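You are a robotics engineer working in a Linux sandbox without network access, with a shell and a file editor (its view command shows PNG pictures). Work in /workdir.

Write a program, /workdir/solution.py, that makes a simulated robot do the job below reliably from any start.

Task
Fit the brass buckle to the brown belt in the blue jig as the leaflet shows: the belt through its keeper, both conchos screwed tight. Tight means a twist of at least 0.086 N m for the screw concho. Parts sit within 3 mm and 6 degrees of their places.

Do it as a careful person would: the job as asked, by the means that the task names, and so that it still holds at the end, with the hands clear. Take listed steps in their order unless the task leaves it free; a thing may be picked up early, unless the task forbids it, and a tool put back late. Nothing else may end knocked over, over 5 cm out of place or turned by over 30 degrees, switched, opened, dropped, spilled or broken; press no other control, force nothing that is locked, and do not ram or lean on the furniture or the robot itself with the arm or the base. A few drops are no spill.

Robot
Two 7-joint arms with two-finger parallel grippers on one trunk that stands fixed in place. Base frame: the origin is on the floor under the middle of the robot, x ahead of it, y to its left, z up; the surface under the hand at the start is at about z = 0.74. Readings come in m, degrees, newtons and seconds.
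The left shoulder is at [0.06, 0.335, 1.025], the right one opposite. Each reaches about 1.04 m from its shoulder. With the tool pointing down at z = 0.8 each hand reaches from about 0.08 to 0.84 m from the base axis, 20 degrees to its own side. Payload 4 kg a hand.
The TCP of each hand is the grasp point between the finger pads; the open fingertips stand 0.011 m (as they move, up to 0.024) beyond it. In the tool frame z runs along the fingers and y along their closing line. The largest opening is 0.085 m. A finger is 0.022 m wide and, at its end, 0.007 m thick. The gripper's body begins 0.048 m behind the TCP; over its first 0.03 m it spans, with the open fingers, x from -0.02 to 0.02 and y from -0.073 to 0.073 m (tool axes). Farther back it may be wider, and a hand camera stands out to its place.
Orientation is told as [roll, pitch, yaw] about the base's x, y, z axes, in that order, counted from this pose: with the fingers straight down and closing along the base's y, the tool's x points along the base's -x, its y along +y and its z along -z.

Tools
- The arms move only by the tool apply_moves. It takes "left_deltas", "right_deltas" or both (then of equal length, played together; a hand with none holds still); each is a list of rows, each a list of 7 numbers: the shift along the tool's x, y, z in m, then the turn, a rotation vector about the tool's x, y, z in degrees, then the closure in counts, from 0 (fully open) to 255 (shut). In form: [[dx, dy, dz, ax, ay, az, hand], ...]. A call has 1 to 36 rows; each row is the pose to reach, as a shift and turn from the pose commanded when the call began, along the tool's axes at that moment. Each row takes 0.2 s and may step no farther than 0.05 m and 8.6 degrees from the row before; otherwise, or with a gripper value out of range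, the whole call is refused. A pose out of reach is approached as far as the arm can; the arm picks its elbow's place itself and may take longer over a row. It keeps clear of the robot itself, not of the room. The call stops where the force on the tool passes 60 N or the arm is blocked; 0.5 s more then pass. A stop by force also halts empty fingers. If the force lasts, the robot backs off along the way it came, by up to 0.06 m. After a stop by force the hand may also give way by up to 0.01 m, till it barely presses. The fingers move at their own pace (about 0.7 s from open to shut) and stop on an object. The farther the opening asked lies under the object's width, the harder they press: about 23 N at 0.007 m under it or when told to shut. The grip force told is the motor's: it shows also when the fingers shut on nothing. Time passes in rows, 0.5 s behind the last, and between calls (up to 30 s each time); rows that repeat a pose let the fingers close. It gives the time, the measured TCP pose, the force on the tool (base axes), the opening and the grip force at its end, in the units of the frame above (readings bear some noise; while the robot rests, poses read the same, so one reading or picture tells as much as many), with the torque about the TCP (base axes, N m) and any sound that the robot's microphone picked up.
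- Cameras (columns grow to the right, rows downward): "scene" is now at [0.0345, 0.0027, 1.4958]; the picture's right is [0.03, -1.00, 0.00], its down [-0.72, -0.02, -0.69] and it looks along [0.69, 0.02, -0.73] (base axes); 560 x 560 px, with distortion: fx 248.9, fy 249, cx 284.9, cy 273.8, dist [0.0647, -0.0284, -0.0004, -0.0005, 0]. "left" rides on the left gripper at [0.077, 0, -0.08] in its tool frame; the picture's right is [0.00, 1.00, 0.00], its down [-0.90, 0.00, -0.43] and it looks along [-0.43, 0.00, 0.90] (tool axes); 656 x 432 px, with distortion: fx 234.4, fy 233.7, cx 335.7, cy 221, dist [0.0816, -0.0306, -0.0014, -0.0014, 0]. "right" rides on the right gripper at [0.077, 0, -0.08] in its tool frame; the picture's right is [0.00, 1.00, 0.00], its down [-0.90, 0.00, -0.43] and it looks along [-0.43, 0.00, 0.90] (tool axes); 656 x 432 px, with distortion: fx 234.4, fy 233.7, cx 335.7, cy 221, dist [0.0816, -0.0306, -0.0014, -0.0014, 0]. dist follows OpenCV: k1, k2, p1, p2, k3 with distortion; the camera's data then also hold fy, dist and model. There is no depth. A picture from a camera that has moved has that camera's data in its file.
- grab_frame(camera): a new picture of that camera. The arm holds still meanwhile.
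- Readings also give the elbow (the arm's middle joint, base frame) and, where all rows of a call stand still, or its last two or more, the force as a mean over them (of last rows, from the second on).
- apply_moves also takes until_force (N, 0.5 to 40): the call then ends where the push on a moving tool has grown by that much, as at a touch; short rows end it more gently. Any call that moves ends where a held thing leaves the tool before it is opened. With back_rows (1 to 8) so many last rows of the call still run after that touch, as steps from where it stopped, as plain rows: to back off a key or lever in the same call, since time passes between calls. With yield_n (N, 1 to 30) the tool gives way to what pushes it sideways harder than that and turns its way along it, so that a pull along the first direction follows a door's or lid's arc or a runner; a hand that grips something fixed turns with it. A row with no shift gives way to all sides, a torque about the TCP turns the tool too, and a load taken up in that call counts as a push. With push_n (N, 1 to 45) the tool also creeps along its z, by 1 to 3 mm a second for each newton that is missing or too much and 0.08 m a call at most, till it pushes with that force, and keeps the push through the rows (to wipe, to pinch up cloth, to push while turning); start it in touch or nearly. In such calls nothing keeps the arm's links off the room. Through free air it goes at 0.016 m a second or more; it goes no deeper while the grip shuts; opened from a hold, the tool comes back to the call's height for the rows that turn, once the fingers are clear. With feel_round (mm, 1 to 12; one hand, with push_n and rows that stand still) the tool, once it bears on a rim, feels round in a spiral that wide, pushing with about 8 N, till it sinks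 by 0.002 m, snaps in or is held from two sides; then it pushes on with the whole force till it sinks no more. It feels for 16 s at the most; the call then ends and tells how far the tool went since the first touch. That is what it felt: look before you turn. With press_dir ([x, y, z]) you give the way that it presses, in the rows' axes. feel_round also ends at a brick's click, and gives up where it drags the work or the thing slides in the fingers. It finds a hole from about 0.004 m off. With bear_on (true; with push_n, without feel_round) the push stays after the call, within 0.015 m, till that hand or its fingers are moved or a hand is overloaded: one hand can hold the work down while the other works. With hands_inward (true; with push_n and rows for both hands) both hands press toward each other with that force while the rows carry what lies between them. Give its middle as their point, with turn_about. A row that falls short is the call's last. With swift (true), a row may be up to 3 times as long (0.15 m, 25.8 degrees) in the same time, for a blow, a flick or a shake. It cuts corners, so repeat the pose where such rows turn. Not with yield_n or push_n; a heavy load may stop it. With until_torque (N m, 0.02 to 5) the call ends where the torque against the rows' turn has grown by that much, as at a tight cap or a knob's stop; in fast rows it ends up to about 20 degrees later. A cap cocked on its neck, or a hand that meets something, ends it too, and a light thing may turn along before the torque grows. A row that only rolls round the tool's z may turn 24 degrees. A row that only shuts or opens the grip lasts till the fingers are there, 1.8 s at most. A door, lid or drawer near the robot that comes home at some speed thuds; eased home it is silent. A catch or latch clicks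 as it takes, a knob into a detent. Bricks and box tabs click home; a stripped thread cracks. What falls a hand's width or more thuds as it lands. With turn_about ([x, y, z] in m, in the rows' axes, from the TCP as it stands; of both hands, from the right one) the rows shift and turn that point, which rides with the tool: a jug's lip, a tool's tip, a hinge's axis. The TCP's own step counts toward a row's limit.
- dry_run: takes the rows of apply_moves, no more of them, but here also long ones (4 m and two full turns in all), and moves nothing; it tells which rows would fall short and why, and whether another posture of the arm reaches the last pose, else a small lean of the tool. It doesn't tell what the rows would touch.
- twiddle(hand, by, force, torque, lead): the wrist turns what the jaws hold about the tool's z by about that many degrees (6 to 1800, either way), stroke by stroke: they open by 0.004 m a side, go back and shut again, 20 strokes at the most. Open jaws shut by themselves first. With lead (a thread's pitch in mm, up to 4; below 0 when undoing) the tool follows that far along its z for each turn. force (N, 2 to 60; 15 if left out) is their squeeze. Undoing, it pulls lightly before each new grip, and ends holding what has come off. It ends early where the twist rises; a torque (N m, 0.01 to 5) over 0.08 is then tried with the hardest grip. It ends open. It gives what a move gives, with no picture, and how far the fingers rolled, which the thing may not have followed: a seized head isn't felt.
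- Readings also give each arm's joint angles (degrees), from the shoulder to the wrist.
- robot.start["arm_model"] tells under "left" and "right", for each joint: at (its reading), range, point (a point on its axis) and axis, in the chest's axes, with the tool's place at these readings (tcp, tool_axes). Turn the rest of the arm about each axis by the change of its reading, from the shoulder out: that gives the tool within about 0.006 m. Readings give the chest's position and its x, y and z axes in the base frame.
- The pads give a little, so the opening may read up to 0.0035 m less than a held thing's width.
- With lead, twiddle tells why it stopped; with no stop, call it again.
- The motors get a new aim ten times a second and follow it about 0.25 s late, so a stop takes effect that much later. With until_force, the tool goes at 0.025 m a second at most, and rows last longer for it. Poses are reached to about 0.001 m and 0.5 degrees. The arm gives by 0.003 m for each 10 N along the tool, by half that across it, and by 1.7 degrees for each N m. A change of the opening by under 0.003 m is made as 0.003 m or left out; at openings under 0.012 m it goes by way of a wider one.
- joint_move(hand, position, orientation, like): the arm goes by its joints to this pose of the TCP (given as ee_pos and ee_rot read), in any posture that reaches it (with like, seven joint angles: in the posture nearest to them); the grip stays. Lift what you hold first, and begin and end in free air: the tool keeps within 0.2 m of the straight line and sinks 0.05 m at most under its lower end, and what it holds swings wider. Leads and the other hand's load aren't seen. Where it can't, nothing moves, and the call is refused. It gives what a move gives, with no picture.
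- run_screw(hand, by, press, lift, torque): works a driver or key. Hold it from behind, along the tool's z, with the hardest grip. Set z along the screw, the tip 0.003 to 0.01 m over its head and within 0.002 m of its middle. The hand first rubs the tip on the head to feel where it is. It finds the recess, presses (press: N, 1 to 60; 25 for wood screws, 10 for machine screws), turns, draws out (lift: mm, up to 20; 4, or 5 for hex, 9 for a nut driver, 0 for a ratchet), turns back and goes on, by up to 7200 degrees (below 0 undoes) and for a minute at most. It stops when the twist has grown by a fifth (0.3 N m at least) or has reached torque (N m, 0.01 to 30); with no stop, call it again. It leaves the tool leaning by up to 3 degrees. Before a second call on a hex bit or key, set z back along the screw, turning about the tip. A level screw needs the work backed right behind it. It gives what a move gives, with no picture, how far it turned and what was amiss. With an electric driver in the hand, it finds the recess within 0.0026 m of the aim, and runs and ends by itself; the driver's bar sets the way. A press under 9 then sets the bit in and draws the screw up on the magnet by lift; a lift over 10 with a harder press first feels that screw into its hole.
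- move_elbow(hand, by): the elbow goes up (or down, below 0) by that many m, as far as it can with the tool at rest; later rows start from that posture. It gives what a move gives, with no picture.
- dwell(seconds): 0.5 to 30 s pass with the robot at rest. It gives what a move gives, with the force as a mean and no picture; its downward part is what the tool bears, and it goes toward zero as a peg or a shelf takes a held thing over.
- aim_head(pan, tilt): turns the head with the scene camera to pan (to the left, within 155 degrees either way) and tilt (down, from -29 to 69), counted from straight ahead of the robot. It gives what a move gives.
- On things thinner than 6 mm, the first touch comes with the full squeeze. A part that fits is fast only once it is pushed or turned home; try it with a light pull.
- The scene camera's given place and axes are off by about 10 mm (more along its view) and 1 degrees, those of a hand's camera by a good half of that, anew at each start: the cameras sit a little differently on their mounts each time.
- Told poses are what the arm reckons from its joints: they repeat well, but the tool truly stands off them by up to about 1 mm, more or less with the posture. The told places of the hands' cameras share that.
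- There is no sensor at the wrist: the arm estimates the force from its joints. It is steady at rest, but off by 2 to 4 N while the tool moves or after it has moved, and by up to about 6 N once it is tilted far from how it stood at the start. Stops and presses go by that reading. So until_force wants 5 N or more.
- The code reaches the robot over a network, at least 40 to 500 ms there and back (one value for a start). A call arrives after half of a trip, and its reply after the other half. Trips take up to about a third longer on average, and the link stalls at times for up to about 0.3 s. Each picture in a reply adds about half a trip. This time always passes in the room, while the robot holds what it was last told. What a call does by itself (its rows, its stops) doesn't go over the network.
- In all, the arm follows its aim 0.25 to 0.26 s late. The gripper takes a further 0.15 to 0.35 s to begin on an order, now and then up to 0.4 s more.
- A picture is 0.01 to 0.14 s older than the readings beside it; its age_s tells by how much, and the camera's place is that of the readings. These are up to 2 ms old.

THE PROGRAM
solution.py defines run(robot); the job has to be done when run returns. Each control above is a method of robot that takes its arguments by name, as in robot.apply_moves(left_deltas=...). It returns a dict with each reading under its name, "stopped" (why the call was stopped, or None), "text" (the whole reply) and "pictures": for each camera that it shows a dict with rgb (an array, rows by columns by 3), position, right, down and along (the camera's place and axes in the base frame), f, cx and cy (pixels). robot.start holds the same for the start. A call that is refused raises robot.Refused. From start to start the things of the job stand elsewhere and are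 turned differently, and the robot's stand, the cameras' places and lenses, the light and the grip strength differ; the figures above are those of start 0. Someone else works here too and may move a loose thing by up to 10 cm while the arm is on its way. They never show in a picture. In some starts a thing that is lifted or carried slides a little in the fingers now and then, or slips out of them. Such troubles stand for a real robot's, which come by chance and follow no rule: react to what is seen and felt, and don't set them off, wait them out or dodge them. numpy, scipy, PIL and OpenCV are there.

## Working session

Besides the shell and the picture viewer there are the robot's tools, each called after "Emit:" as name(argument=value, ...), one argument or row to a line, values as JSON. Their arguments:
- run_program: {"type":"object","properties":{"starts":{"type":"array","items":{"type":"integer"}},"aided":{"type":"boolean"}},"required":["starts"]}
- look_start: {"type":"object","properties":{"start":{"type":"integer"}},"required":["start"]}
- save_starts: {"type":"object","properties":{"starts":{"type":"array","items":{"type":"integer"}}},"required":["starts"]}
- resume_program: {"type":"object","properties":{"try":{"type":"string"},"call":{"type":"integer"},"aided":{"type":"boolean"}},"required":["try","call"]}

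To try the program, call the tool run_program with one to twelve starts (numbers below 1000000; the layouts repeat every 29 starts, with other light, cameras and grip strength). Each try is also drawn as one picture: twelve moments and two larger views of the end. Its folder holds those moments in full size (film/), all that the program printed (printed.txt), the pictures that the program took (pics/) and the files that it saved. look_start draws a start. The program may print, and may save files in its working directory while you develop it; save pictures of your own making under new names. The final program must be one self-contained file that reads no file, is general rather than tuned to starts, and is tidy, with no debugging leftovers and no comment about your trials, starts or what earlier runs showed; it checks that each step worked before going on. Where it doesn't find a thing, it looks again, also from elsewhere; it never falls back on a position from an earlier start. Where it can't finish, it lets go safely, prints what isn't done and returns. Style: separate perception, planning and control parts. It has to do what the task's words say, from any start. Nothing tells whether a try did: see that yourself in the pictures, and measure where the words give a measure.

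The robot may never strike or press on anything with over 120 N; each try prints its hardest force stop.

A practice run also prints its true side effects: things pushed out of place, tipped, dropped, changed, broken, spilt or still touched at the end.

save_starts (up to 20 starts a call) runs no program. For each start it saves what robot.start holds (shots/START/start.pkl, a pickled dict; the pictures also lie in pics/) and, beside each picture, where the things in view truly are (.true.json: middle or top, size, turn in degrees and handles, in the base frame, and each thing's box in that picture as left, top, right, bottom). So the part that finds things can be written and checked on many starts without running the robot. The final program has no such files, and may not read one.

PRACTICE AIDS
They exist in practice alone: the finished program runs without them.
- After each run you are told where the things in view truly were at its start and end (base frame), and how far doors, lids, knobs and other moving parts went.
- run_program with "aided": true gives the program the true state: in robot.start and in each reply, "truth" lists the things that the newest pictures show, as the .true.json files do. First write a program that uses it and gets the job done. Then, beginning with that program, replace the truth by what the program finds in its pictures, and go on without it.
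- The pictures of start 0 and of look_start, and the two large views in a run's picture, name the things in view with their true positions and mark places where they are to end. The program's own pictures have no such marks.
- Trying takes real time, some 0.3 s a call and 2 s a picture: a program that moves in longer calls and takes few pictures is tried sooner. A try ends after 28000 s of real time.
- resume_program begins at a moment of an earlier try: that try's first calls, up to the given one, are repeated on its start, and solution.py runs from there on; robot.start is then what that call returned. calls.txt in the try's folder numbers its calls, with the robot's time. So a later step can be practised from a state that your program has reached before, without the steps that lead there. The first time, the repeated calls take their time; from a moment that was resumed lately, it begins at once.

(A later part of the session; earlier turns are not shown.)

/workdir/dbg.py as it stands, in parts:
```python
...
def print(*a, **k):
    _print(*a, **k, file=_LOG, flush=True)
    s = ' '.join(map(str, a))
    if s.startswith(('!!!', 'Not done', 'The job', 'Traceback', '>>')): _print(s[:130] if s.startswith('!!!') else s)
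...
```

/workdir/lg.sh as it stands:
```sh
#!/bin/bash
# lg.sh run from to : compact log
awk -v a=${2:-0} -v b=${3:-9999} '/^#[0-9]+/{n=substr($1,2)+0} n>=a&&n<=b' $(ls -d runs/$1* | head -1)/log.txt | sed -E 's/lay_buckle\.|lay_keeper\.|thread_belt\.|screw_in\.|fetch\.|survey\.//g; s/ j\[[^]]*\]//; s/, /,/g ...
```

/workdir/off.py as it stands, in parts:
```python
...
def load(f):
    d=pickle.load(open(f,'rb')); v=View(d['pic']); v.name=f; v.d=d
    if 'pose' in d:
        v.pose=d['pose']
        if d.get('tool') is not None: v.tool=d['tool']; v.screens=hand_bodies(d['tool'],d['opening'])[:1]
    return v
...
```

```bash
cd /workdir && for d in runs/032_*; do echo "== $d"; grep -E "TROUBLE|SLID|FAIL|Error|Not done|job is done|twiddle" $d/log.txt | sed -E 's/^#([0-9]+).*o[0-9.]+\/[0-9]+/#\1/; s/, /,/g; s/^ +//' | cut -c1-260; done; cat dbg.py
```

```text
== runs/032_start29
FAIL buckle m0.18 c0.50 [561.5,197.6,738.4] h12.8 t0.1 moved 1.9/0.5 | true [0.561,0.2] z0.74 h-167.0 t0
FAIL keeper m0.00 c0.00 [662.5,276.0,740.0] h12.7 t0.0 moved 0.0/0.0 | true [0.729,0.34] z0.74 h10.0 t0
!!! TROUBLE at 52: the keeper is no longer where it was seen
FAIL belt m0.38 c0.68 [512.1,-35.2,739.8] h69.5 t0.0 moved 0.7/1.1 | true [0.511,-0.033] z0.74 h-110.0 t0
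#153 fingers rolled: 1.0 strokes: 2 stopped: the twist at the wrist rose to the torque asked for
held concho m0.17 SLID [705.3,-5.1,788.8] h29.7 t0.2 d[-1.6,0.1,-0.1] | true [0.706,-0.003] z0.783 h-60.0 t1
#191 fingers rolled: 1.0 strokes: 2 stopped: the twist at the wrist rose to the torque asked for
The job is done.
== runs/032_start30
FAIL jig m0.43 c0.87 [653.3,107.7,738.6] h90.5 t2.0 moved 1.6/2.5
FAIL buckle m0.24 c0.52 [511.7,246.4,740.9] h-43.3 t0.1 moved 1.4/0.6 | true [0.51,0.246] z0.74 h137.0 t0
FAIL keeper m0.46 c0.90 [571.4,377.9,740.5] h123.9 t0.0 moved 1.1/0.1 | true [0.571,0.377] z0.74 h123.0 t0
FAIL belt m0.65 c0.67 [487.5,54.2,740.1] h73.8 t0.1 moved 0.5/0.5 | true [0.487,0.052] z0.74 h-107.0 t0
held concho m0.30 SLID [659.2,141.4,778.5] h-29.7 t1.2 d[3.8,0.1,0.5] | true [0.655,0.143] z0.77 h-90.0 t1
held concho m0.25 SLID [651.7,144.4,776.7] h-29.8 t0.5 d[-4.6,0.5,0.1] | true [0.652,0.144] z0.77 h-90.0 t0
#157 fingers rolled: 1.0 strokes: 2 stopped: the twist at the wrist rose to the torque asked for
held concho m0.42 SLID [658.3,100.4,789.9] h29.8 t0.6 d[2.3,-0.6,-1.1] | true [0.657,0.099] z0.782 h-91.0 t1
held concho m0.56 SLID [653.2,97.9,778.3] h29.8 t0.1 d[-2.3,0.1,0.2] | true [0.654,0.097] z0.771 h-91.0 t1
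#198 fingers rolled: 1.0 strokes: 2 stopped: the twist at the wrist rose to the torque asked for
The job is done.
== runs/032_start31
FAIL buckle m0.18 c0.47 [567.6,57.2,739.8] h139.3 t0.0 moved 0.3/0.6 | true [0.568,0.056] z0.74 h-41.0 t0
FAIL keeper m0.00 c0.00 [716.2,88.8,740.0] h39.0 t0.0 moved 0.0/0.0 | true [0.789,0.073] z0.74 h23.0 t0
!!! TROUBLE at 55: the keeper is no longer where it was seen
FAIL belt m0.33 c0.65 [564.0,-251.3,739.8] h68.8 t0.0 moved 1.3/0.5 | true [0.565,-0.249] z0.74 h-111.0 t0
FAIL belt m0.24 c0.70 [556.8,-268.4,740.0] h68.9 t0.0 moved 0.3/3.1 | true [0.565,-0.249] z0.74 h-111.0 t0
#153 fingers rolled: 2.0 strokes: 2 stopped: the twist at the wrist rose to the torque asked for
#190 fingers rolled: 2.0 strokes: 2 stopped: the twist at the wrist rose to the torque asked for
The job is done.
== runs/032_start32
FAIL buckle m0.20 c0.50 [790.1,282.9,742.2] h8.0 t0.2 moved 2.6/0.2 | true [0.788,0.283] z0.74 h-172.0 t0
FAIL belt m0.69 c0.69 [561.4,-129.3,740.1] h56.7 t0.0 moved 1.8/0.7 | true [0.561,-0.13] z0.74 h-124.0 t0
held belt m0.65 SLID [705.8,-155.4,780.3] h-89.5 t7.2 d[-3.1,5.5,-3.1] | true [0.705,-0.152] z0.768 h-90.0 t7
#144 fingers rolled: 1.0 strokes: 2 stopped: the twist at the wrist rose to the torque asked for
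#182 fingers rolled: 2.0 strokes: 2 stopped: the twist at the wrist rose to the torque asked for
The job is done.
== runs/032_start33
FAIL jig m0.22 c0.86 [699.6,-4.1,744.1] h89.6 t2.5 moved 4.4/2.5
FAIL buckle m0.62 c0.91 [537.5,115.5,740.6] h-81.4 t0.1 moved 0.8/1.4 | true [0.537,0.115] z0.74 h-80.0 t0
FAIL buckle m0.15 c0.47 [535.8,117.9,740.5] h100.1 t0.0 moved 3.0/0.1 | true [0.537,0.115] z0.74 h-80.0 t0
FAIL buckle m0.09 c0.46 [526.8,116.5,740.3] h-80.8 t3.5 moved 0.6/3.6 | true [0.537,0.115] z0.74 h-80.0 t0
held keeper m0.56 SLID [702.5,-47.0,766.5] h-89.9 t0.5 d[-2.7,0.6,-0.4] | true [0.705,-0.047] z0.768 h-90.0 t0
#154 fingers rolled: 1.0 strokes: 2 stopped: the twist at the wrist rose to the torque asked for
#193 fingers rolled: 2.0 strokes: 2 stopped: the twist at the wrist rose to the torque asked for
The job is done.
== runs/032_start34
FAIL jig m0.50 c0.98 [709.1,50.1,738.0] h90.1 t4.0 moved 6.0/4.1
FAIL buckle m0.17 c0.49 [639.8,261.8,739.4] h167.4 t0.0 moved 1.4/0.7 | true [0.642,0.261] z0.74 h-13.0 t0
FAIL holder m0.05 c0.70 [603.6,-92.7,740.0] h90.1 t0.0 moved 1.3/1.9
FAIL belt m0.34 c0.65 [608.2,-134.0,739.9] h91.9 t0.0 moved 2.0/0.1 | true [0.606,-0.135] z0.74 h-88.0 t0
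FAIL belt m0.36 c0.72 [609.4,-152.6,738.9] h91.9 t0.1 moved 1.1/2.8 | true [0.606,-0.135] z0.74 h-88.0 t0
#145 fingers rolled: 2.0 strokes: 2 stopped: the twist at the wrist rose to the torque asked for
#183 fingers rolled: 2.0 strokes: 2 stopped: the twist at the wrist rose to the torque asked for
The job is done.


# ---- development layer
import pickle, sys, traceback, time
np.set_printoptions(suppress=True, linewidth=200)
_D = dict(n=0, pic=0, job=None)
_LOG = open('log.txt', 'w'); _print = print
def print(*a, **k):
    _print(*a, **k, file=_LOG, flush=True)
    s = ' '.join(map(str, a))
    if s.startswith(('!!!', 'Not done', 'The job', 'Traceback', '>>')): _print(s[:130] if s.startswith('!!!') else s)
_TN = {id(BUCKLE): 'brass buckle', id(KEEPER): 'belt keeper', id(BELT): 'drilled belt strap', id(CONCHO): 'screw concho'}
_SN = {id(BUCKLE): 'buckle', id(KEEPER): 'keeper', id(BELT): 'belt', id(CONCHO): 'concho', id(JIG): 'jig', id(HOLDER): 'holder'}
def _p(P): return f"{(P[:3,3]*1000).round(1).tolist()} h{heading(P):.1f} t{tilt(P):.1f}"
def _who():
    names = [f.name for f in traceback.extract_stack()[:-2] if hasattr(Job, f.name) and f.name != 'attempt' or hasattr(Arm, f.name)]
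    return '.'.join(n for n in names if n not in ('run', 'play', '__init__'))
_call = Link.call
def _logged(self, name, **a):
    r = _call(self, name, **a); _D['n'] += 1
    if name == 'grab_frame':
        _D['last'] = r; return r
    side = a.get('hand') or ('left' if 'left_deltas' in a else 'right')
    g = lambda k: r.get(f'{side}_{k}')
    extra = [l for l in r['text'].split('\n') if l and not l.startswith(('left_', 'right_', 'chest', 'head', 'clock', 'left joints', 'right joints'))]
    extra = [e.replace("the force on the tool changed by as much as was asked; the commanded pose now lies on the row's line, as far along as the tool got", 'force') for e in extra]
    print(f"#{_D['n']} {r['clock']:.0f}s {side[0]} {_who()} {(np.array(g('ee_pos'))*1000).round(1).tolist()} {g('ee_rot')} j{[round(x) for x in g('joint angles')]} F{g('ft_force')} o{g('opening')*1000:.1f}/{g('gripper_force'):.0f}", *extra)
    return r
Link.call = _logged
def _keep(view, cam, tool=None, opening=None):
    _D['pic'] += 1; view.n = _D['n']; job = _D['job']
    pic = dict(_D['last']['pictures'][cam])
    pickle.dump(dict(pic=pic, pose=view.pose, tool=tool, opening=opening, truth=_D['last'].get('truth'), world={k: b.pose for k, b in job.bench.bodies.items()},
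                     load=None if job.arm.load is None else job.arm.load.pose), open(f"v{_D['n']:03d}.pkl", 'wb'))
    print(f"#{_D['n']} LOOK {cam} {_who()}")
_look = Arm.look
def _look2(self):
    v = _look(self); _keep(v, self.side, self.pose, self.opening); return v
Arm.look = _look2
_over = Job.overview
def _over2(self, *a, **k):
    v = _over(self, *a, **k); _keep(v, 'scene'); return v
Job.overview = _over2
def _truth(shape, P):
    ts = [t for t in (_D.get('last') or {}).get('truth', []) or [] if t['name'] == _TN.get(id(shape))]
    if not ts: return ''
    t = min(ts, key=lambda t: np.linalg.norm(np.array(t['centre'][:2]) - P[:2, 3]))
    return f" | true {t['centre'][:2]} z{t['foot_top_z'][0]} h{t['yaw']} t{t.get('tilt')}"
_confirmed = confirmed
def confirmed(view, body, others, spread, *a, **k):
    least = k.pop('least', None)
    r = _confirmed(view, body, others, spread, *a, **({} if least is None else dict(least=least)), **k)
    f = r or fit(view, body, others, spread, *a[:2], **k)
    d, ang = offset(body.pose, f.pose)
    print(f"     {'fit ' if r else 'FAIL'} {_SN[id(body.shape)]} m{f.match:.2f} c{filling(view, Body(body.shape, f.pose), others):.2f} {_p(f.pose)} moved {d*1000:.1f}/{ang:.1f}{_truth(body.shape, f.pose)}")
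    return r
_held = find_held
def find_held(view, shape, tool, in_hand, others):
    r = _held(view, shape, tool, in_hand, others); P = tool @ in_hand if r is None else r
    pads = tool @ shift(z=15 * MM); f = fit([view], Body(shape, tool @ in_hand), others, PINCHED, pads)
    print(f"     {'FAIL' if r is None else 'held'} {_SN[id(shape)]} m{f.match:.2f}{'' if r is None or np.allclose(r, f.pose) else ' SLID'} {_p(P)} d{(to_twist(inverse(pads) @ P @ inverse(tool @ in_hand) @ pads) * [1e3, 1e3, 1e3, 57.3, 57.3, 57.3])[[0, 2, 4]].round(1).tolist()}{_truth(shape, P)}")
    return r
_feel = Arm.feel
def _feel2(self, *a, **k):
    r = _feel(self, *a, **k); print(f"     short {r*1000:.1f}"); return r
Arm.feel = _feel2
_tinit = Trouble.__init__
def _tinit2(self, m): _tinit(self, m); print(f"!!! TROUBLE at {_D['n']}: {m}")
Trouble.__init__ = _tinit2
_search = search
def search(view, evidence, shape, *a, **k):
    r = _search(view, evidence, shape, *a, **k)
    print('     search', _SN[id(shape)], *[f'{s:.2f} {_p(P)};' for s, P in r[:2]]); return r
_solve = solve_mount
def solve_mount(*a):
    r = _solve(*a); print('     mount', (to_twist(r[0]) * [1e3, 1e3, 1e3, 57.3, 57.3, 57.3]).round(2), _p(r[1]), round(r[2], 2)); return r
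def _hold(h):
    t = h.tools[-1]
    return f"[{h.side[0]} f{heading(t):.0f} p{np.degrees(np.arcsin(t[2, 0])):.0f} r{np.degrees(np.arcsin(t[2, 1])):.0f} w{h.grip.width*1e3:.0f}/{h.opening*1e3:.0f} c{h.cost:.1f} d{h.drop*1e3:.0f} {_p(h.way[-1])}]"
_plan = plan_transfer
def plan_transfer(part, *a):
    t0 = time.process_time(); t = _plan(part, *a)
    print('     plan', part.name, t and ('FINAL' if t.final else 'STAGE') + _hold(t.pick) + _hold(t.put), f'{time.process_time() - t0:.0f}s'); return t
_plans = plan_screwing
def plan_screwing(*a):
    t = _plans(*a)
    print('     plan screwing', t and (t.side, round(np.degrees(np.arcsin(t.grip.tool[2, 0]))), round(t.facing), t.stroke)); return t
_fc = find_concho
def find_concho(*a):
    r = _fc(*a); print('     tumbled concho', 'None' if r is None else _p(r) + _truth(CONCHO, r)); return r
_fa = find_again
def find_again(view, body, others):
    r = _fa(view, body, others); print('     again', 'None' if r is None else _p(r) + _truth(body.shape, r)); return r
_leads = Job.leads
def _leads2(self, *a):
    r = _leads(self, *a); print('     leads', [(round(float(s), 2), (p[:2] * 1e3).round().tolist()) for s, p in r[:4]]); return r
Job.leads = _leads2
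_next = Job.next_step
def _next2(self):
    b = self.bench
    pickle.dump(dict(world={k: (_SN[id(x.shape)], x.pose) for k, x in b.bodies.items()}, vague=b.vague, mounts={s: a.mount for s, a in self.arms.items()}, side=self.arm.side,
                     tight={p.name for p in self.tight}, doubt=self.in_doubt, troubled=self.troubled, held=self.held and self.held.name, hold=self.seated, load=self.arm.load and (_SN[id(self.arm.load.shape)], self.arm.load.pose), jaw=self.arm.jaw, clutter=None if b.clutter is None else b.clutter.distances.astype(np.float16)), open(f"state{_D['n']:03d}.pkl", 'wb'))
    step = _next(self)
    print(f"=== STEP after call {_D['n']}:", getattr(getattr(step, 'func', step), '__name__', None), *[p.name for p in getattr(step, 'args', ())])
    return step
Job.next_step = _next2
RESUME = None
def _start(robot):
    if 'left_joint angles' not in robot.start: robot.start.update(robot.dwell(seconds=0.5))
    job = _D['job'] = Job(robot); b = job.bench
    if RESUME:
        s = pickle.loads(RESUME); shapes = dict(buckle=BUCKLE, keeper=KEEPER, belt=BELT, concho=CONCHO, jig=JIG, holder=HOLDER); parts = {p.name: p for p in PARTS}
        b.bodies = {k: Body(shapes[n], from_twist(to_twist(P))) for k, (n, P) in s['world'].items()}
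        b.vague = s.get('vague', {k for k in ('buckle', 'keeper', 'belt') if k in b.bodies and b[k].pose[2, 3] < 0.75} | ({'holder'} if 'first concho' not in b.bodies and 'second concho' not in b.bodies else set()))
        for side, m in s['mounts'].items(): job.arms[side].mount = m
        job.arm = job.arms[s['side']]; job.tight = {parts[n] for n in s['tight']}; _D['n'] = s['n']
        job.in_doubt, job.held = s.get('doubt', False), parts.get(s.get('held')); job.troubled = s.get('troubled', job.in_doubt); job.arm.jaw = s.get('jaw', job.arm.jaw)
        job.seated = s.get('hold')
        if s.get('load'): job.arm.load = Body(shapes[s['load'][0]], s['load'][1])
        b.clutter = Clutter.__new__(Clutter); b.clutter.distances = s['clutter'].astype(float)
    return job
def run(robot):
    try:
        _start(robot).run()
    except Exception:
        print(traceback.format_exc()[-900:])
```

View /workdir/runs/032_start31/film.png

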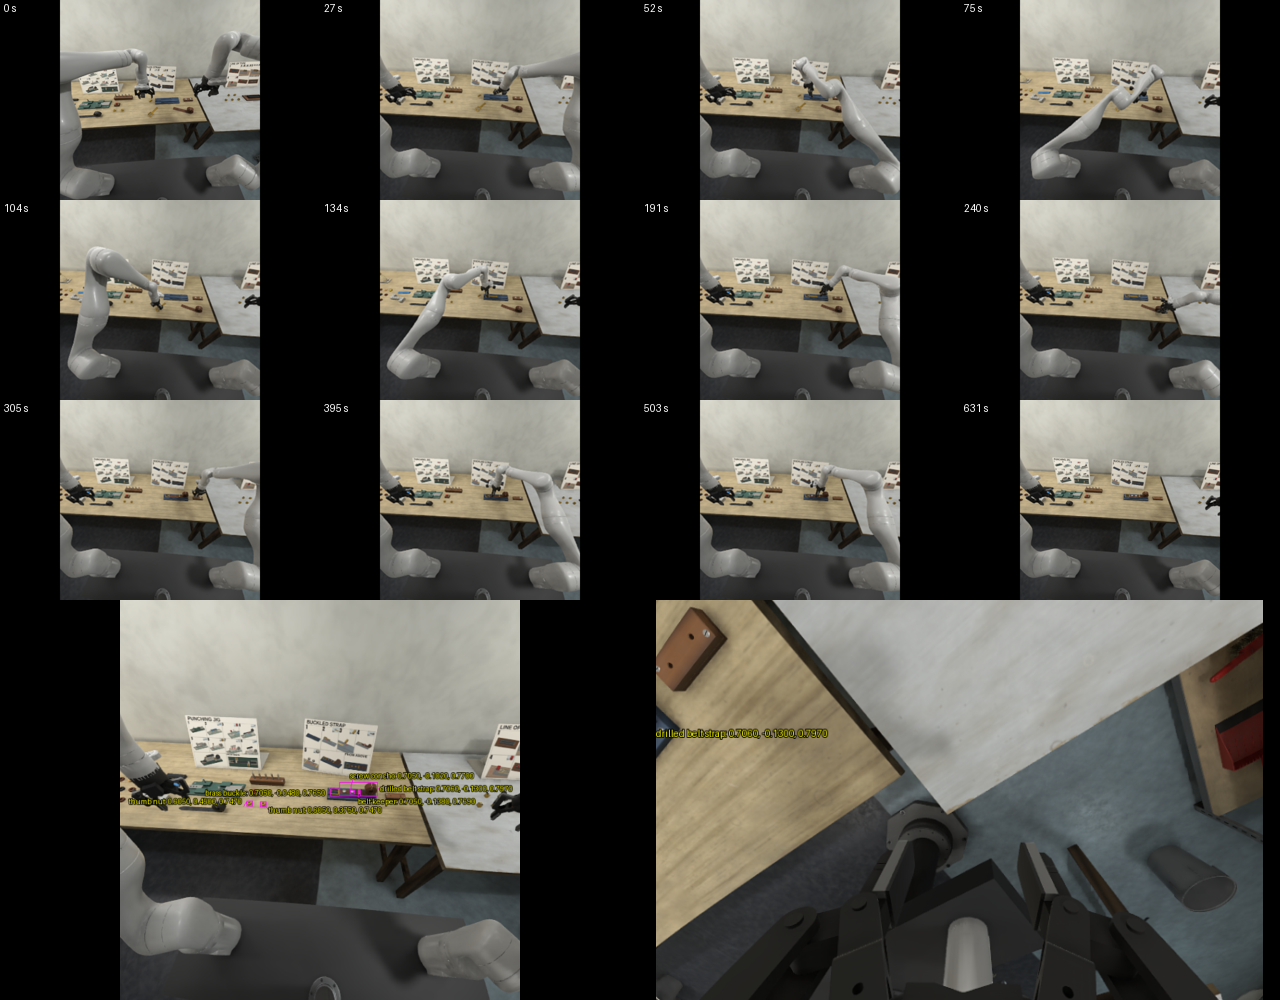

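```bash
cd /workdir && ls runs/032_start31/pics | tail -4; tail -25 runs/032_start31/log.txt | cut -c1-220; python3 - <<'E'
import pickle,glob
f=sorted(glob.glob('runs/032_start31/v*.pkl'))[-1]
d=pickle.load(open(f,'rb'))
print(f)
for t in d['truth']: print(t['name'],t['centre'],t.get('foot_top_z'),t.get('yaw'))
from PIL import Image
Image.fromarray(d['pic']['rgb']).resize((1312,864),Image.LANCZOS).save('v/last.png')
E
```

```text
211_right.json
211_right.png
238_right.json
238_right.png
#178 519s r turn_tight [703.2, -103.8, 792.7] [0.3, 9.8, -100.4] j[0, 69, -47, 52, 38, 67, 46] F[0.4, -0.2, 0.4] o31.2/0
#179 527s r turn_tight [704.0, -103.9, 793.4] [0.0, 10.0, -100.9] j[-1, 69, -48, 51, 39, 67, 45] F[-1.9, 0.1, 0.4] o31.2/0
#180 535s r turn_tight [703.7, -103.8, 793.8] [-0.4, 9.8, -100.5] j[0, 69, -48, 50, 38, 68, 46] F[-1.2, 0.3, 1.3] o31.2/0
#181 543s r turn_tight [704.1, -104.6, 793.0] [0.2, 10.0, -100.4] j[-1, 69, -48, 51, 39, 67, 46] F[-1.5, -0.6, 0.7] o31.6/0
#182 552s r turn_tight [703.5, -104.4, 792.8] [0.0, 10.1, -100.6] j[-1, 70, -49, 52, 40, 67, 45] F[-0.7, -0.2, 1.8] o31.6/0
#183 560s r turn_tight [704.1, -104.1, 793.2] [-0.1, 9.9, -100.8] j[-1, 70, -49, 51, 40, 68, 45] F[-2.6, 0.9, 2.1] o31.6/0
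#184 568s r turn_tight [702.9, -104.5, 792.7] [0.0, 10.0, -100.3] j[-1, 69, -48, 52, 39, 67, 46] F[-0.3, 1.1, 2.4] o31.2/0
#185 576s r turn_tight [704.2, -104.4, 793.1] [0.2, 10.2, -100.5] j[-1, 70, -49, 52, 40, 67, 45] F[-1.1, -1.9, 3.2] o31.2/0
#186 584s r turn_tight [704.3, -104.5, 793.1] [-0.1, 10.3, -100.7] j[-1, 70, -49, 51, 40, 68, 45] F[-0.9, 0.2, 3.9] o31.6/0
#187 592s r turn_tight [704.1, -103.3, 793.5] [0.1, 9.7, -100.6] j[0, 69, -48, 51, 39, 68, 45] F[-1.5, 1.2, 1.7] o31.6/0
#188 600s r turn_tight [702.8, -104.3, 793.5] [0.1, 9.9, -100.5] j[0, 69, -48, 52, 39, 67, 45] F[-2.5, 0.5, 1.7] o31.6/0
#189 604s r turn_tight.move [703.2, -103.2, 793.2] [-0.2, 9.7, -150.5] j[4, 62, -34, 60, 34, 56, -8] F[-2.1, 0.5, 1.2] o31.6/0
#190 617s r turn_tight.twiddle [703.6, -103.9, 793.5] [-1.1, 10.2, -153.2] j[4, 62, -34, 61, 33, 55, -10] F[-0.9, -0.4, 0.4] o32.3/0 fingers rolled: 2.0 strokes: 2 stopped: the twist at the wrist rose to the torque asked
#191 619s r turn_tight.rise.move [703.1, -103.9, 819.1] [-1.1, 10.2, -153.2] j[4, 60, -34, 60, 32, 58, -9] F[-1.3, -0.5, 1.5] o32.3/0
=== STEP after call 191: None
#192 621s r free_hand.rise.move [703.3, -103.5, 848.8] [-1.1, 10.3, -153.2] j[4, 58, -35, 58, 31, 61, -8] F[-1.8, -0.7, -0.1] o32.3/0
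#193 623s r review.view_of.set_jaw [703.2, -103.6, 848.5] [-1.1, 10.2, -153.2] j[4, 58, -35, 58, 31, 61, -8] F[-1.8, -0.8, -0.2] o60.3/0
#194 625s r review.view_of.travel [620.5, -121.0, 876.7] [0.3, 19.8, -159.7] j[2, 40, -31, 92, 36, 37, -29] F[-0.9, -1.0, 1.5] o60.3/0
#195 LOOK right review.view_of
     fit  jig m0.96 c0.81 [704.5, -100.4, 740.1] h-90.2 t0.1 moved 0.3/0.1
     fit  buckle m0.87 c0.85 [704.5, -48.7, 760.1] h-89.7 t0.1 moved 0.2/0.5 | true [0.705, -0.048] z0.76 h-89.0 t0
     fit  keeper m0.80 c0.92 [704.4, -138.7, 761.0] h89.6 t0.0 moved 0.2/0.1 | true [0.705, -0.138] z0.761 h90.0 t0
     fit  belt m0.98 c0.89 [705.7, -131.5, 764.0] h-90.0 t0.2 moved 1.9/0.3 | true [0.706, -0.13] z0.764 h-89.0 t0
#196 631s r park.travel [400.0, -559.6, 999.1] [-0.1, 0.1, 145.1] j[-51, 18, -22, 95, 7, 68, -8] F[-3.2, 2.0, 1.0] o60.3/0
The job is done.
runs/032_start31/v195.pkl
brass buckle [0.705, -0.048, 0.765] [0.76, 0.769] -89.0
belt keeper [0.705, -0.138, 0.769] [0.761, 0.776] 90.0
drilled belt strap [0.706, -0.13, 0.797] [0.764, 0.83] -89.0
screw concho [0.705, -0.058, 0.77] [0.761, 0.779] 39.0
screw concho [0.705, -0.102, 0.77] [0.761, 0.779] 14.0
brass buckle prong [0.704, -0.003, 0.771] None None
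thumb nut [0.605, 0.45, 0.747] [0.74, 0.754] -90.0
buckle leaflet [0.97, -0.009, 0.873] [0.74, 1.005] -98.0
thumb nut [0.605, 0.375, 0.747] [0.74, 0.754] -90.0
stop pin [0.68, 0.445, 0.761] [0.747, 0.775] -90.0
```

View /workdir/v/last.png

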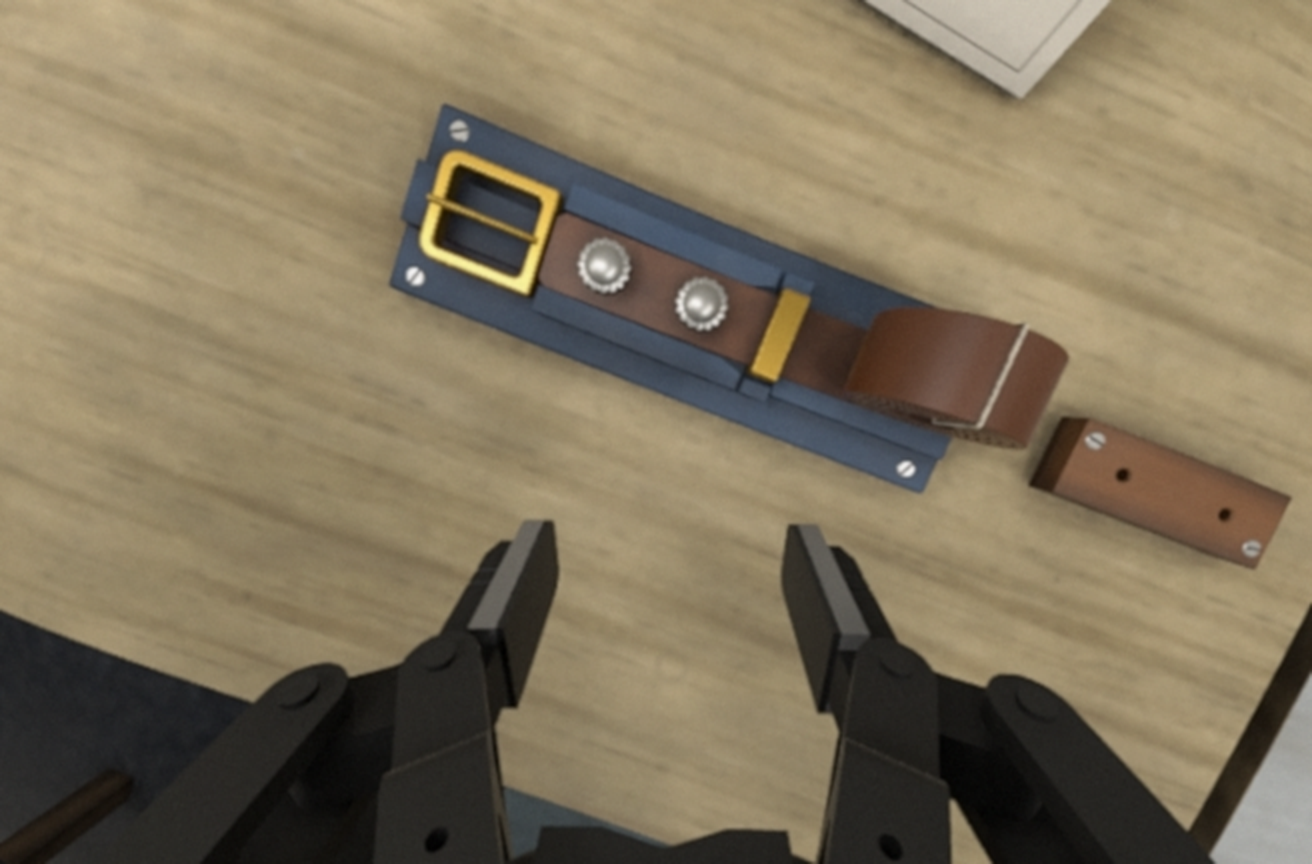

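Emit:
run_program(
  starts=[35,36,37,38,39,40],
  aided=true,
)

```text
start 35: the program ran to its end; ended at 872 s after 269 calls; force stops 0; side effects: none; picture: runs/033_start35/film.png
truly, at the start (base frame, m): brass buckle middle [0.582, 0.287, 0.744], turned -28.0 degrees; belt keeper middle [0.714, 0.263, 0.747], turned 82.0 degrees; drilled belt strap middle [0.637, 0.077, 0.773], turned -73.0 degrees; screw concho middle [0.755, -0.164, 0.758], turned -90.0 degrees; screw concho middle [0.755, -0.216, 0.758], turned -90.0 degrees; brass buckle prong middle [0.543, 0.308, 0.751], turned to -0.0 degrees (shut 0.0, open 75.0); thumb nut middle [0.655, 0.525, 0.747], turned -90.0 degrees; drive punch middle [0.82, 0.473, 0.782], turned -90.0 degrees; thumb nut middle [0.655, 0.6, 0.747], turned -90.0 degrees; drive punch middle [0.82, 0.509, 0.782], turned -90.0 degrees; stop pin middle [0.73, 0.595, 0.761], turned -90.0 degrees
truly, at the end (base frame, m): brass buckle middle [0.755, 0.102, 0.765], turned -90.0 degrees; belt keeper middle [0.755, 0.012, 0.769], turned -90.0 degrees; drilled belt strap middle [0.755, 0.02, 0.797], turned -89.0 degrees; screw concho middle [0.755, 0.092, 0.77], turned 48.0 degrees; screw concho middle [0.755, 0.048, 0.77], turned -35.0 degrees; thumb nut middle [0.655, 0.525, 0.747], turned -90.0 degrees; thumb nut middle [0.655, 0.6, 0.747], turned -90.0 degrees; stop pin middle [0.73, 0.595, 0.761], turned -90.0 degrees
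truly, parts that move: brass buckle prong turns from 0 (shut) to 75 (open) degrees: -0 at the start, -0 to -0 on the way, -0 at the end
!!! TROUBLE at 86: stopped in row 15 (right hand): the held thing left the tool; the commanded pose is now the measured one
!!! TROUBLE at 183: the second concho could not be lined up
The job is done.

start 36: the program ran to its end; ended at 629 s after 206 calls; force stops 0; side effects: none; picture: runs/033_start36/film.png
truly, at the start (base frame, m): brass buckle middle [0.556, 0.232, 0.744], turned 147.0 degrees; belt keeper middle [0.675, 0.297, 0.747], turned 88.0 degrees; drilled belt strap middle [0.564, -0.014, 0.773], turned -81.0 degrees; screw concho middle [0.705, -0.164, 0.758], turned -90.0 degrees; screw concho middle [0.705, -0.216, 0.758], turned -90.0 degrees; brass buckle prong middle [0.593, 0.208, 0.751], turned to -0.0 degrees (shut 0.0, open 75.0); thumb nut middle [0.605, 0.525, 0.747], turned -90.0 degrees
truly, at the end (base frame, m): brass buckle middle [0.705, 0.103, 0.765], turned -90.0 degrees; belt keeper middle [0.705, 0.012, 0.769], turned 90.0 degrees; drilled belt strap middle [0.706, 0.02, 0.797], turned -89.0 degrees; screw concho middle [0.705, 0.093, 0.77], turned 37.0 degrees; screw concho middle [0.705, 0.049, 0.77], turned 38.0 degrees; thumb nut middle [0.605, 0.525, 0.747], turned -90.0 degrees; thumb nut middle [0.605, 0.6, 0.747], turned -90.0 degrees; stop pin middle [0.68, 0.595, 0.761], turned -90.0 degrees; drive punch middle [0.77, 0.545, 0.782], turned -90.0 degrees; drive punch middle [0.77, 0.581, 0.782], turned -90.0 degrees; drive punch middle [0.77, 0.509, 0.782], turned -90.0 degrees; drive punch middle [0.77, 0.617, 0.782], turned -90.0 degrees; drive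 punch middle [0.77, 0.473, 0.782], turned -90.0 degrees
truly, parts that move: brass buckle prong turns from 0 (shut) to 75 (open) degrees: -0 at the start, -0 to -0 on the way, -0 at the end
The job is done.

start 37: the program ran to its end; ended at 594 s after 200 calls; force stops 0; side effects: none; picture: runs/033_start37/film.png
truly, at the start (base frame, m): brass buckle middle [0.538, 0.258, 0.744], turned -36.0 degrees; belt keeper middle [0.614, 0.373, 0.747], turned -28.0 degrees; drilled belt strap middle [0.549, 0.074, 0.773], turned -78.0 degrees; screw concho middle [0.705, -0.114, 0.758], turned -90.0 degrees; screw concho middle [0.705, -0.166, 0.758], turned -90.0 degrees; brass buckle prong middle [0.502, 0.284, 0.751], turned to -0.0 degrees (shut 0.0, open 75.0); thumb nut middle [0.605, 0.575, 0.747], turned -90.0 degrees
truly, at the end (base frame, m): brass buckle middle [0.705, 0.152, 0.765], turned -90.0 degrees; belt keeper middle [0.705, 0.061, 0.769], turned -90.0 degrees; drilled belt strap middle [0.705, 0.07, 0.797], turned -90.0 degrees; screw concho middle [0.705, 0.142, 0.77], turned 3.0 degrees; screw concho middle [0.705, 0.098, 0.77], turned -10.0 degrees; thumb nut middle [0.605, 0.575, 0.747], turned -90.0 degrees; thumb nut middle [0.605, 0.65, 0.747], turned -90.0 degrees; drive punch middle [0.77, 0.559, 0.782], turned -90.0 degrees; drive punch middle [0.77, 0.667, 0.782], turned -90.0 degrees
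truly, parts that move: brass buckle prong turns from 0 (shut) to 75 (open) degrees: -0 at the start, -0 to -0 on the way, -0 at the end
The job is done.

start 38: the program ran to its end; ended at 886 s after 312 calls; force stops 0; side effects: none; picture: runs/033_start38/film.png
truly, at the start (base frame, m): brass buckle middle [0.56, 0.357, 0.744], turned -178.0 degrees; belt keeper middle [0.521, 0.167, 0.747], turned 173.0 degrees; drilled belt strap middle [0.504, -0.01, 0.773], turned -96.0 degrees; screw concho middle [0.705, -0.164, 0.758], turned -90.0 degrees; screw concho middle [0.705, -0.216, 0.758], turned -90.0 degrees; brass buckle prong middle [0.605, 0.359, 0.751], turned to -0.0 degrees (shut 0.0, open 75.0); thumb nut middle [0.605, 0.525, 0.747], turned -90.0 degrees; drive punch middle [0.77, 0.473, 0.782], turned -90.0 degrees; thumb nut middle [0.605, 0.6, 0.747], turned -90.0 degrees
truly, at the end (base frame, m): brass buckle middle [0.705, 0.102, 0.765], turned -89.0 degrees; belt keeper middle [0.705, 0.011, 0.769], turned 90.0 degrees; drilled belt strap middle [0.706, 0.02, 0.797], turned -90.0 degrees; screw concho middle [0.705, 0.092, 0.77], turned 34.0 degrees; screw concho middle [0.705, 0.048, 0.77], turned 28.0 degrees; thumb nut middle [0.605, 0.525, 0.747], turned -90.0 degrees; thumb nut middle [0.605, 0.6, 0.747], turned -90.0 degrees; stop pin middle [0.68, 0.595, 0.761], turned -90.0 degrees; drive punch middle [0.77, 0.545, 0.782], turned -90.0 degrees; drive punch middle [0.77, 0.581, 0.782], turned -90.0 degrees; drive punch middle [0.77, 0.509, 0.782], turned -90.0 degrees; drive punch middle [0.77, 0.617, 0.782], turned -90.0 degrees; drive punch middle [0.77, 0.473, 0.782], turned -90.0 degrees
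truly, parts that move: brass buckle prong turns from 0 (shut) to 75 (open) degrees: -0 at the start, -0 to -0 on the way, -0 at the end
!!! TROUBLE at 46: stopped in row 8 (left hand): the held thing left the tool; the commanded pose is now the measured one
!!! TROUBLE at 69: stopped in row 12 (left hand): the held thing left the tool; the commanded pose is now the measured one
!!! TROUBLE at 114: stopped in row 9 (right hand): the held thing left the tool; the commanded pose is now the measured one
!!! TROUBLE at 133: the keeper is no longer where it was seen
!!! TROUBLE at 155: stopped in row 6 (right hand): the held thing left the tool; the commanded pose is now the measured one
The job is done.

start 39: the program ran to its end; ended at 618 s after 203 calls; force stops 0; side effects: none; picture: runs/033_start39/film.png
truly, at the start (base frame, m): brass buckle middle [0.609, 0.159, 0.744], turned -104.0 degrees; belt keeper middle [0.612, 0.014, 0.747], turned -146.0 degrees; drilled belt strap middle [0.581, -0.188, 0.773], turned -71.0 degrees; screw concho middle [0.705, -0.314, 0.758], turned -90.0 degrees; screw concho middle [0.705, -0.366, 0.758], turned -90.0 degrees; thumb nut middle [0.605, 0.375, 0.747], turned -90.0 degrees
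truly, at the end (base frame, m): brass buckle middle [0.705, -0.048, 0.765], turned -89.0 degrees; belt keeper middle [0.705, -0.138, 0.769], turned -90.0 degrees; drilled belt strap middle [0.705, -0.13, 0.797], turned -90.0 degrees; screw concho middle [0.705, -0.058, 0.77], turned 41.0 degrees; screw concho middle [0.705, -0.102, 0.77], turned 35.0 degrees; thumb nut middle [0.605, 0.45, 0.747], turned -90.0 degrees; thumb nut middle [0.605, 0.375, 0.747], turned -90.0 degrees; stop pin middle [0.68, 0.445, 0.761], turned -90.0 degrees; drive punch middle [0.77, 0.467, 0.782], turned -90.0 degrees; drive punch middle [0.77, 0.431, 0.782], turned -90.0 degrees
truly, parts that move: brass buckle prong turns from 0 (shut) to 75 (open) degrees: -0 at the start, -0 to -0 on the way, -0 at the end
The job is done.

start 40: the program ran to its end; ended at 814 s after 289 calls; force stops 0; side effects: none; picture: runs/033_start40/film.png
truly, at the start (base frame, m): brass buckle middle [0.581, 0.131, 0.744], turned 86.0 degrees; belt keeper middle [0.513, -0.07, 0.747], turned -24.0 degrees; drilled belt strap middle [0.619, -0.145, 0.773], turned -86.0 degrees; screw concho middle [0.705, -0.264, 0.758], turned -90.0 degrees; screw concho middle [0.705, -0.316, 0.758], turned -90.0 degrees; brass buckle prong middle [0.578, 0.087, 0.751], turned to -0.0 degrees (shut 0.0, open 75.0)
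truly, at the end (base frame, m): brass buckle middle [0.705, 0.002, 0.765], turned -90.0 degrees; belt keeper middle [0.705, -0.087, 0.769], turned 90.0 degrees; drilled belt strap middle [0.705, -0.08, 0.797], turned -89.0 degrees; screw concho middle [0.705, -0.008, 0.77], turned 23.0 degrees; screw concho middle [0.705, -0.052, 0.77], turned 21.0 degrees; thumb nut middle [0.605, 0.5, 0.747], turned -90.0 degrees; thumb nut middle [0.605, 0.425, 0.747], turned -90.0 degrees; stop pin middle [0.68, 0.495, 0.761], turned -90.0 degrees; drive punch middle [0.77, 0.517, 0.782], turned -90.0 degrees; drive punch middle [0.77, 0.481, 0.782], turned -90.0 degrees; drive punch middle [0.77, 0.445, 0.782], turned -90.0 degrees
truly, parts that move: brass buckle prong turns from 0 (shut) to 75 (open) degrees: -0 at the start, -0 to -0 on the way, -0 at the end
!!! TROUBLE at 35: stopped in row 6 (left hand): the held thing left the tool; the commanded pose is now the measured one
!!! TROUBLE at 50: stopped in row 1 (left hand): the held thing left the tool; the commanded pose is now the measured one
!!! TROUBLE at 116: the belt is not between the fingers as it should be
!!! TROUBLE at 139: stopped in row 12 (right hand): the held thing left the tool; the commanded pose is now the measured one
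!!! TROUBLE at 165: the belt is not between the fingers as it should be
The job is done.
```

```bash
cd /workdir && W=200 ./lg.sh 033_start35 168 215; echo; W=200 ./lg.sh 033_start40 108 122; echo;  W=200 ./lg.sh 033_start40 158 172
```

```text
#169 524s r move_on.pick.travel [752.7,-214.4,806.4] [0.0,18.1,-179.5] F[-0.5,-0.8,-0.3] o40.4/0
     fit  holder m0.86 c0.88 [754.2,-188.4,739.7] h90.5 t0.1 moved 0.7/0.1
     fit  concho m0.98 c0.98 [754.5,-214.1,755.7] h0.5 t0.1 moved 0.2/0.0 | true [0.755,-0.216] z0.749 h-90.0 t0
     again [754.5,-214.1,755.7] h0.5 t0.1 | true [0.755,-0.216] z0.749 h-90.0 t0
#171 527s r move_on.pick.move [751.6,-213.5,806.9] [0.0,18.1,-179.5] F[0.4,-0.9,-0.1] o40.8/0
#172 530s r move_on.pick.feel [751.0,-214.5,781.0] [0.0,18.1,-179.5] F[1.2,0.2,1.0] o40.4/0
     short -1.6
#174 534s r move_on.set_concho.carry.move [751.7,-214.4,798.9] [0.0,18.1,-179.5] F[0.5,-1.1,-2.2] o22.0/22
#175 540s r move_on.set_concho.carry.travel [752.1,45.5,816.0] [0.3,18.2,-149.8] F[-0.6,-0.3,-2.6] o21.6/22
     held concho m0.51 [755.9,47.9,791.0] h30.0 t1.3 d[1.7,-0.4,-1.4] | true [0.755,0.046] z0.783 h-69.0 t1
     fit  jig m0.95 c0.86 [754.3,51.1,740.2] h-89.7 t0.1 moved 2.0/0.4
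#177 545s r move_on.set_concho.line_up.move [749.9,46.1,802.8] [0.0,19.4,-149.9] F[-0.2,0.6,-1.2] o21.6/22
     held concho m0.81 [752.9,48.3,776.8] h30.1 t1.4 d[-0.2,0.0,0.1] | true [0.754,0.047] z0.769 h-69.0 t2
     fit  jig m0.93 c0.89 [754.3,51.5,740.2] h-89.7 t0.1 moved 0.3/0.0
#179 548s r move_on.set_concho.line_up.move [752.8,47.7,803.8] [0.2,17.8,-149.4] F[-0.7,-0.4,-1.9] o21.6/22
     held concho m0.35 SLID [757.2,49.9,779.3] h30.5 t0.9 d[2.3,-0.8,-0.6] | true [0.756,0.048] z0.771 h-69.0 t1
     fit  jig m0.94 c0.89 [754.0,51.3,740.1] h-89.7 t0.0 moved 0.4/0.1
#181 551s r move_on.set_concho.line_up.move [749.0,46.1,803.5] [-0.1,18.5,-149.5] F[0.4,-0.5,-1.0] o21.6/22
     held concho m0.83 [752.4,48.3,778.8] h30.4 t0.4 d[-1.1,-0.1,-0.2] | true [0.753,0.047] z0.77 h-69.0 t1
     fit  jig m0.93 c0.89 [754.2,51.3,739.8] h-89.7 t0.1 moved 0.4/0.0
#183 554s r move_on.set_concho.line_up.move [750.8,47.2,801.8] [-0.3,19.2,-150.1] F[0.0,-0.5,-0.2] o21.6/22
!!! TROUBLE at 183: the second concho could not be lined up
the second concho could not be lined up
=== STEP after call 183: recover
#184 556s r recover.free_hand [750.7,47.3,801.8] [-0.3,19.2,-150.1] F[0.1,-0.5,-0.3] o21.6/22
#185 558s r recover.free_hand.lay_down.carry.move [751.0,47.1,820.4] [-0.3,19.2,-150.1] F[-0.2,-0.2,-1.6] o21.6/22
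#186 563s r recover.free_hand.lay_down.carry.travel [548.3,63.9,799.0] [0.1,-18.2,150.3] F[1.6,0.0,-1.2] o21.6/22
#187 571s r recover.free_hand.lay_down.touch_down.feel [549.0,64.6,769.0] [0.1,-18.2,150.3] F[1.4,0.3,-0.1] o21.6/21 stopped in row 36 (right hand): force
     short -0.2
#189 574s r recover.free_hand.lay_down.rise.move [549.0,64.7,794.1] [0.1,-18.2,150.3] F[1.8,-0.3,-1.4] o30.8/0
#190 576s r recover.free_hand.rise.move [549.2,64.6,824.2] [0.1,-18.2,150.3] F[0.6,-2.0,-2.8] o30.8/0
=== STEP after call 190: hunt second concho
#192 583s r hunt.sight.view_of.travel [471.9,13.2,867.1] [-0.1,20.1,-140.5] F[0.5,0.4,-1.1] o60.8/0
     leads [(0.0,[538.0,70.0]),(0.25,[435.0,81.0])]
#194 586s r hunt.sight.views_round.view_of.travel [477.8,19.8,872.5] [-0.1,20.1,-140.0] F[1.0,0.6,-0.9] o60.8/0
#196 590s r hunt.sight.views_round.view_of.travel [560.8,-93.6,868.7] [-0.1,20.1,-140.0] F[-0.7,-0.4,-3.6] o60.8/0
#198 593s r hunt.sight.views_round.view_of.travel [423.7,-26.0,865.5] [-0.1,20.1,-140.0] F[2.4,-0.5,-1.7] o60.8/0
#200 596s r hunt.sight.views_round.view_of.travel [380.7,122.0,868.4] [0.2,19.8,-139.8] F[-0.7,0.5,0.1] o60.8/0
     tumbled concho [537.8,72.4,743.8] h-28.7 t17.6 | true [0.54,0.07] z0.733 h-128.0 t38
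=== STEP after call 201: move_on second concho
     plan second concho STAGE[l f-29 p0 r0 w22/40 c0.0 d0 [537.8,72.4,743.8] h-28.7 t17.6][l f-30 p-19 r0 w22/40 c0.2 d0 [539.0,70.6,746.9] h-30.0 t37.0] 14s
#202 626s r move_on.pick.use.park.travel [398.5,-559.9,1000.5] [0.3,0.0,144.9] F[1.9,-2.0,-1.1] o60.8/0
#204 634s l move_on.pick.travel [538.5,71.4,792.7] [0.0,0.4,151.2] F[-1.4,-0.7,-0.3] o39.6/0
     fit  concho m0.81 c0.83 [539.8,69.3,743.9] h-28.7 t17.6 moved 3.8/0.0 | true [0.54,0.07] z0.733 h-128.0 t38
     again [538.9,69.7,743.8] h-28.7 t17.6 | true [0.54,0.07] z0.733 h-128.0 t38
#206 636s l move_on.pick.move [539.7,69.4,792.8] [0.0,0.4,151.2] F[-2.0,-0.4,-0.4] o39.6/0
#207 639s l move_on.pick.feel [540.0,69.7,764.6] [0.0,0.4,151.2] F[-1.5,-1.5,0.6] o39.6/0
     short -1.9
#209 642s l move_on.lay_down.carry.move [539.5,68.9,782.6] [0.0,0.4,151.2] F[-1.5,0.8,-3.3] o21.6/22
#210 645s l move_on.lay_down.carry.travel [545.5,66.1,795.8] [0.1,-18.8,150.1] F[-1.2,-1.0,0.1] o21.6/22
#211 653s l move_on.lay_down.touch_down.feel [545.4,66.8,766.4] [0.1,-18.9,150.1] F[-0.9,-3.1,0.9] o21.6/22 stopped in row 35 (left hand): force
     short -0.1
#213 657s l move_on.lay_down.rise.move [546.1,66.8,791.5] [0.1,-18.8,150.1] F[-0.7,-2.6,-3.4] o30.4/0
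=== STEP after call 213: hunt second concho
#215 663s l hunt.sight.view_of.travel [461.6,112.1,866.6] [-0.3,20.1,151.4] F[1.4,0.2,-2.1] o60.4/0

#108 266s r move_on.pick.travel [623.0,-218.9,844.2] [-0.1,39.7,-86.6] F[-0.1,1.3,-0.1] o50.5/0
     fit  belt m0.83 c0.93 [618.8,-144.0,738.8] h-86.4 t0.2 moved 1.6/0.3 | true [0.619,-0.145] z0.74 h-86.0 t0
     again [618.8,-144.0,738.8] h-86.4 t0.2 | true [0.619,-0.145] z0.74 h-86.0 t0
#110 268s r move_on.pick.move [624.0,-217.6,843.1] [-0.2,40.2,-86.6] F[0.1,1.3,-0.6] o50.5/0
#111 273s r move_on.pick.feel [623.4,-217.9,782.1] [-0.2,40.2,-86.6] F[1.3,0.9,1.8] o50.5/0
     short -0.0
#113 276s r move_on.carry.move [623.9,-217.8,801.0] [-0.1,40.1,-86.6] F[0.8,0.9,0.0] o31.9/30
     held belt m0.47 [619.7,-145.9,755.3] h-86.7 t2.3 d[-1.1,0.3,-2.5] | true [0.62,-0.146] z0.74 h-87.0 t0
#115 281s r move_on.carry.travel [704.2,-275.8,837.3] [-0.3,38.6,-89.9] F[-1.0,1.2,1.2] o31.9/30
     FAIL belt m0.06 [703.9,-205.0,789.7] h-89.9 t3.8 d[-0.0,0.0,0.0] | true [0.704,-0.204] z0.766 h-90.0 t0
!!! TROUBLE at 116: the belt is not between the fingers as it should be
the belt is not between the fingers as it should be
=== STEP after call 116: recover
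#117 284s r recover.free_hand [704.2,-275.8,837.3] [-0.2,38.6,-89.9] F[-0.7,1.4,1.7] o31.9/29
#118 288s r recover.free_hand.lay_down.carry.move [704.1,-275.3,854.8] [-0.3,38.6,-90.0] F[0.5,1.6,-3.2] o31.9/30
     FAIL belt m0.10 [703.9,-204.5,807.2] h-90.0 t3.8 d[0.0,0.0,0.0] | true [0.704,-0.204] z0.784 h-90.0 t0
#120 294s r recover.free_hand.lay_down.carry.travel [577.0,-23.3,811.1] [0.3,42.0,-59.6] F[0.6,1.3,0.0] o31.9/30
#121 296s r recover.free_hand.lay_down.touch_down.feel [577.7,-23.8,810.1] [0.4,42.0,-59.6] F[1.0,1.4,0.6] o31.9/30 stopped in row 7 (right hand): force
#122 297s r recover.free_hand.lay_down.touch_down.feel [577.8,-23.8,810.1] [0.3,42.0,-59.6] F[0.9,1.7,0.7] o31.9/29 stopped in row 6 (right hand): force
     short 25.4

     fit  belt m0.86 c0.94 [606.1,-56.0,738.8] h-71.7 t0.2 moved 1.8/0.2 | true [0.606,-0.057] z0.74 h-72.0 t0
     again [606.1,-56.0,738.8] h-71.7 t0.2 | true [0.606,-0.057] z0.74 h-72.0 t0
#159 383s r move_on.pick.move [629.7,-126.1,843.4] [-0.1,40.1,-71.9] F[1.1,0.6,1.2] o50.5/0
#160 388s r move_on.pick.feel [628.9,-125.8,781.9] [-0.1,40.1,-71.9] F[0.7,0.8,1.8] o50.5/0
     short -0.4
#162 391s r move_on.carry.move [628.8,-125.7,800.1] [-0.1,40.1,-72.0] F[1.5,0.1,-1.2] o31.9/30
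     held belt m0.47 [606.0,-58.1,754.5] h-71.3 t2.3 d[-1.2,0.3,-2.4] | true [0.606,-0.057] z0.741 h-71.0 t1
#164 398s r move_on.carry.travel [704.3,-274.3,836.9] [-0.6,38.4,-90.7] F[0.2,0.4,0.1] o31.9/29
     FAIL belt m0.34 [703.7,-204.3,789.2] h-89.7 t4.0 d[0.0,0.0,0.0] | true [0.704,-0.202] z0.772 h-90.0 t2
!!! TROUBLE at 165: the belt is not between the fingers as it should be
the belt is not between the fingers as it should be
=== STEP after call 165: recover
#166 401s r recover.free_hand [704.4,-274.4,837.0] [-0.5,38.4,-90.7] F[0.4,0.3,-0.3] o31.9/30
#167 405s r recover.free_hand.lay_down.carry.move [704.7,-274.0,855.5] [-0.5,38.4,-90.7] F[1.4,0.5,-2.1] o31.9/30
     FAIL belt m0.32 [704.2,-204.0,807.8] h-89.7 t4.0 d[-0.0,0.0,-0.0] | true [0.704,-0.202] z0.791 h-90.0 t2
#169 411s r recover.free_hand.lay_down.carry.travel [577.6,-23.2,812.6] [-0.2,42.3,-60.8] F[1.2,0.5,-0.6] o31.9/30
#170 415s r recover.free_hand.lay_down.touch_down.feel [577.7,-23.0,799.6] [-0.2,42.3,-60.8] F[1.2,-0.1,1.7] o31.9/30 stopped in row 18 (right hand): force
#171 416s r recover.free_hand.lay_down.touch_down.feel [577.8,-23.0,799.6] [-0.1,42.3,-60.8] F[1.4,-0.2,2.1] o31.9/29 stopped in row 6 (right hand): force
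     short 16.5
```

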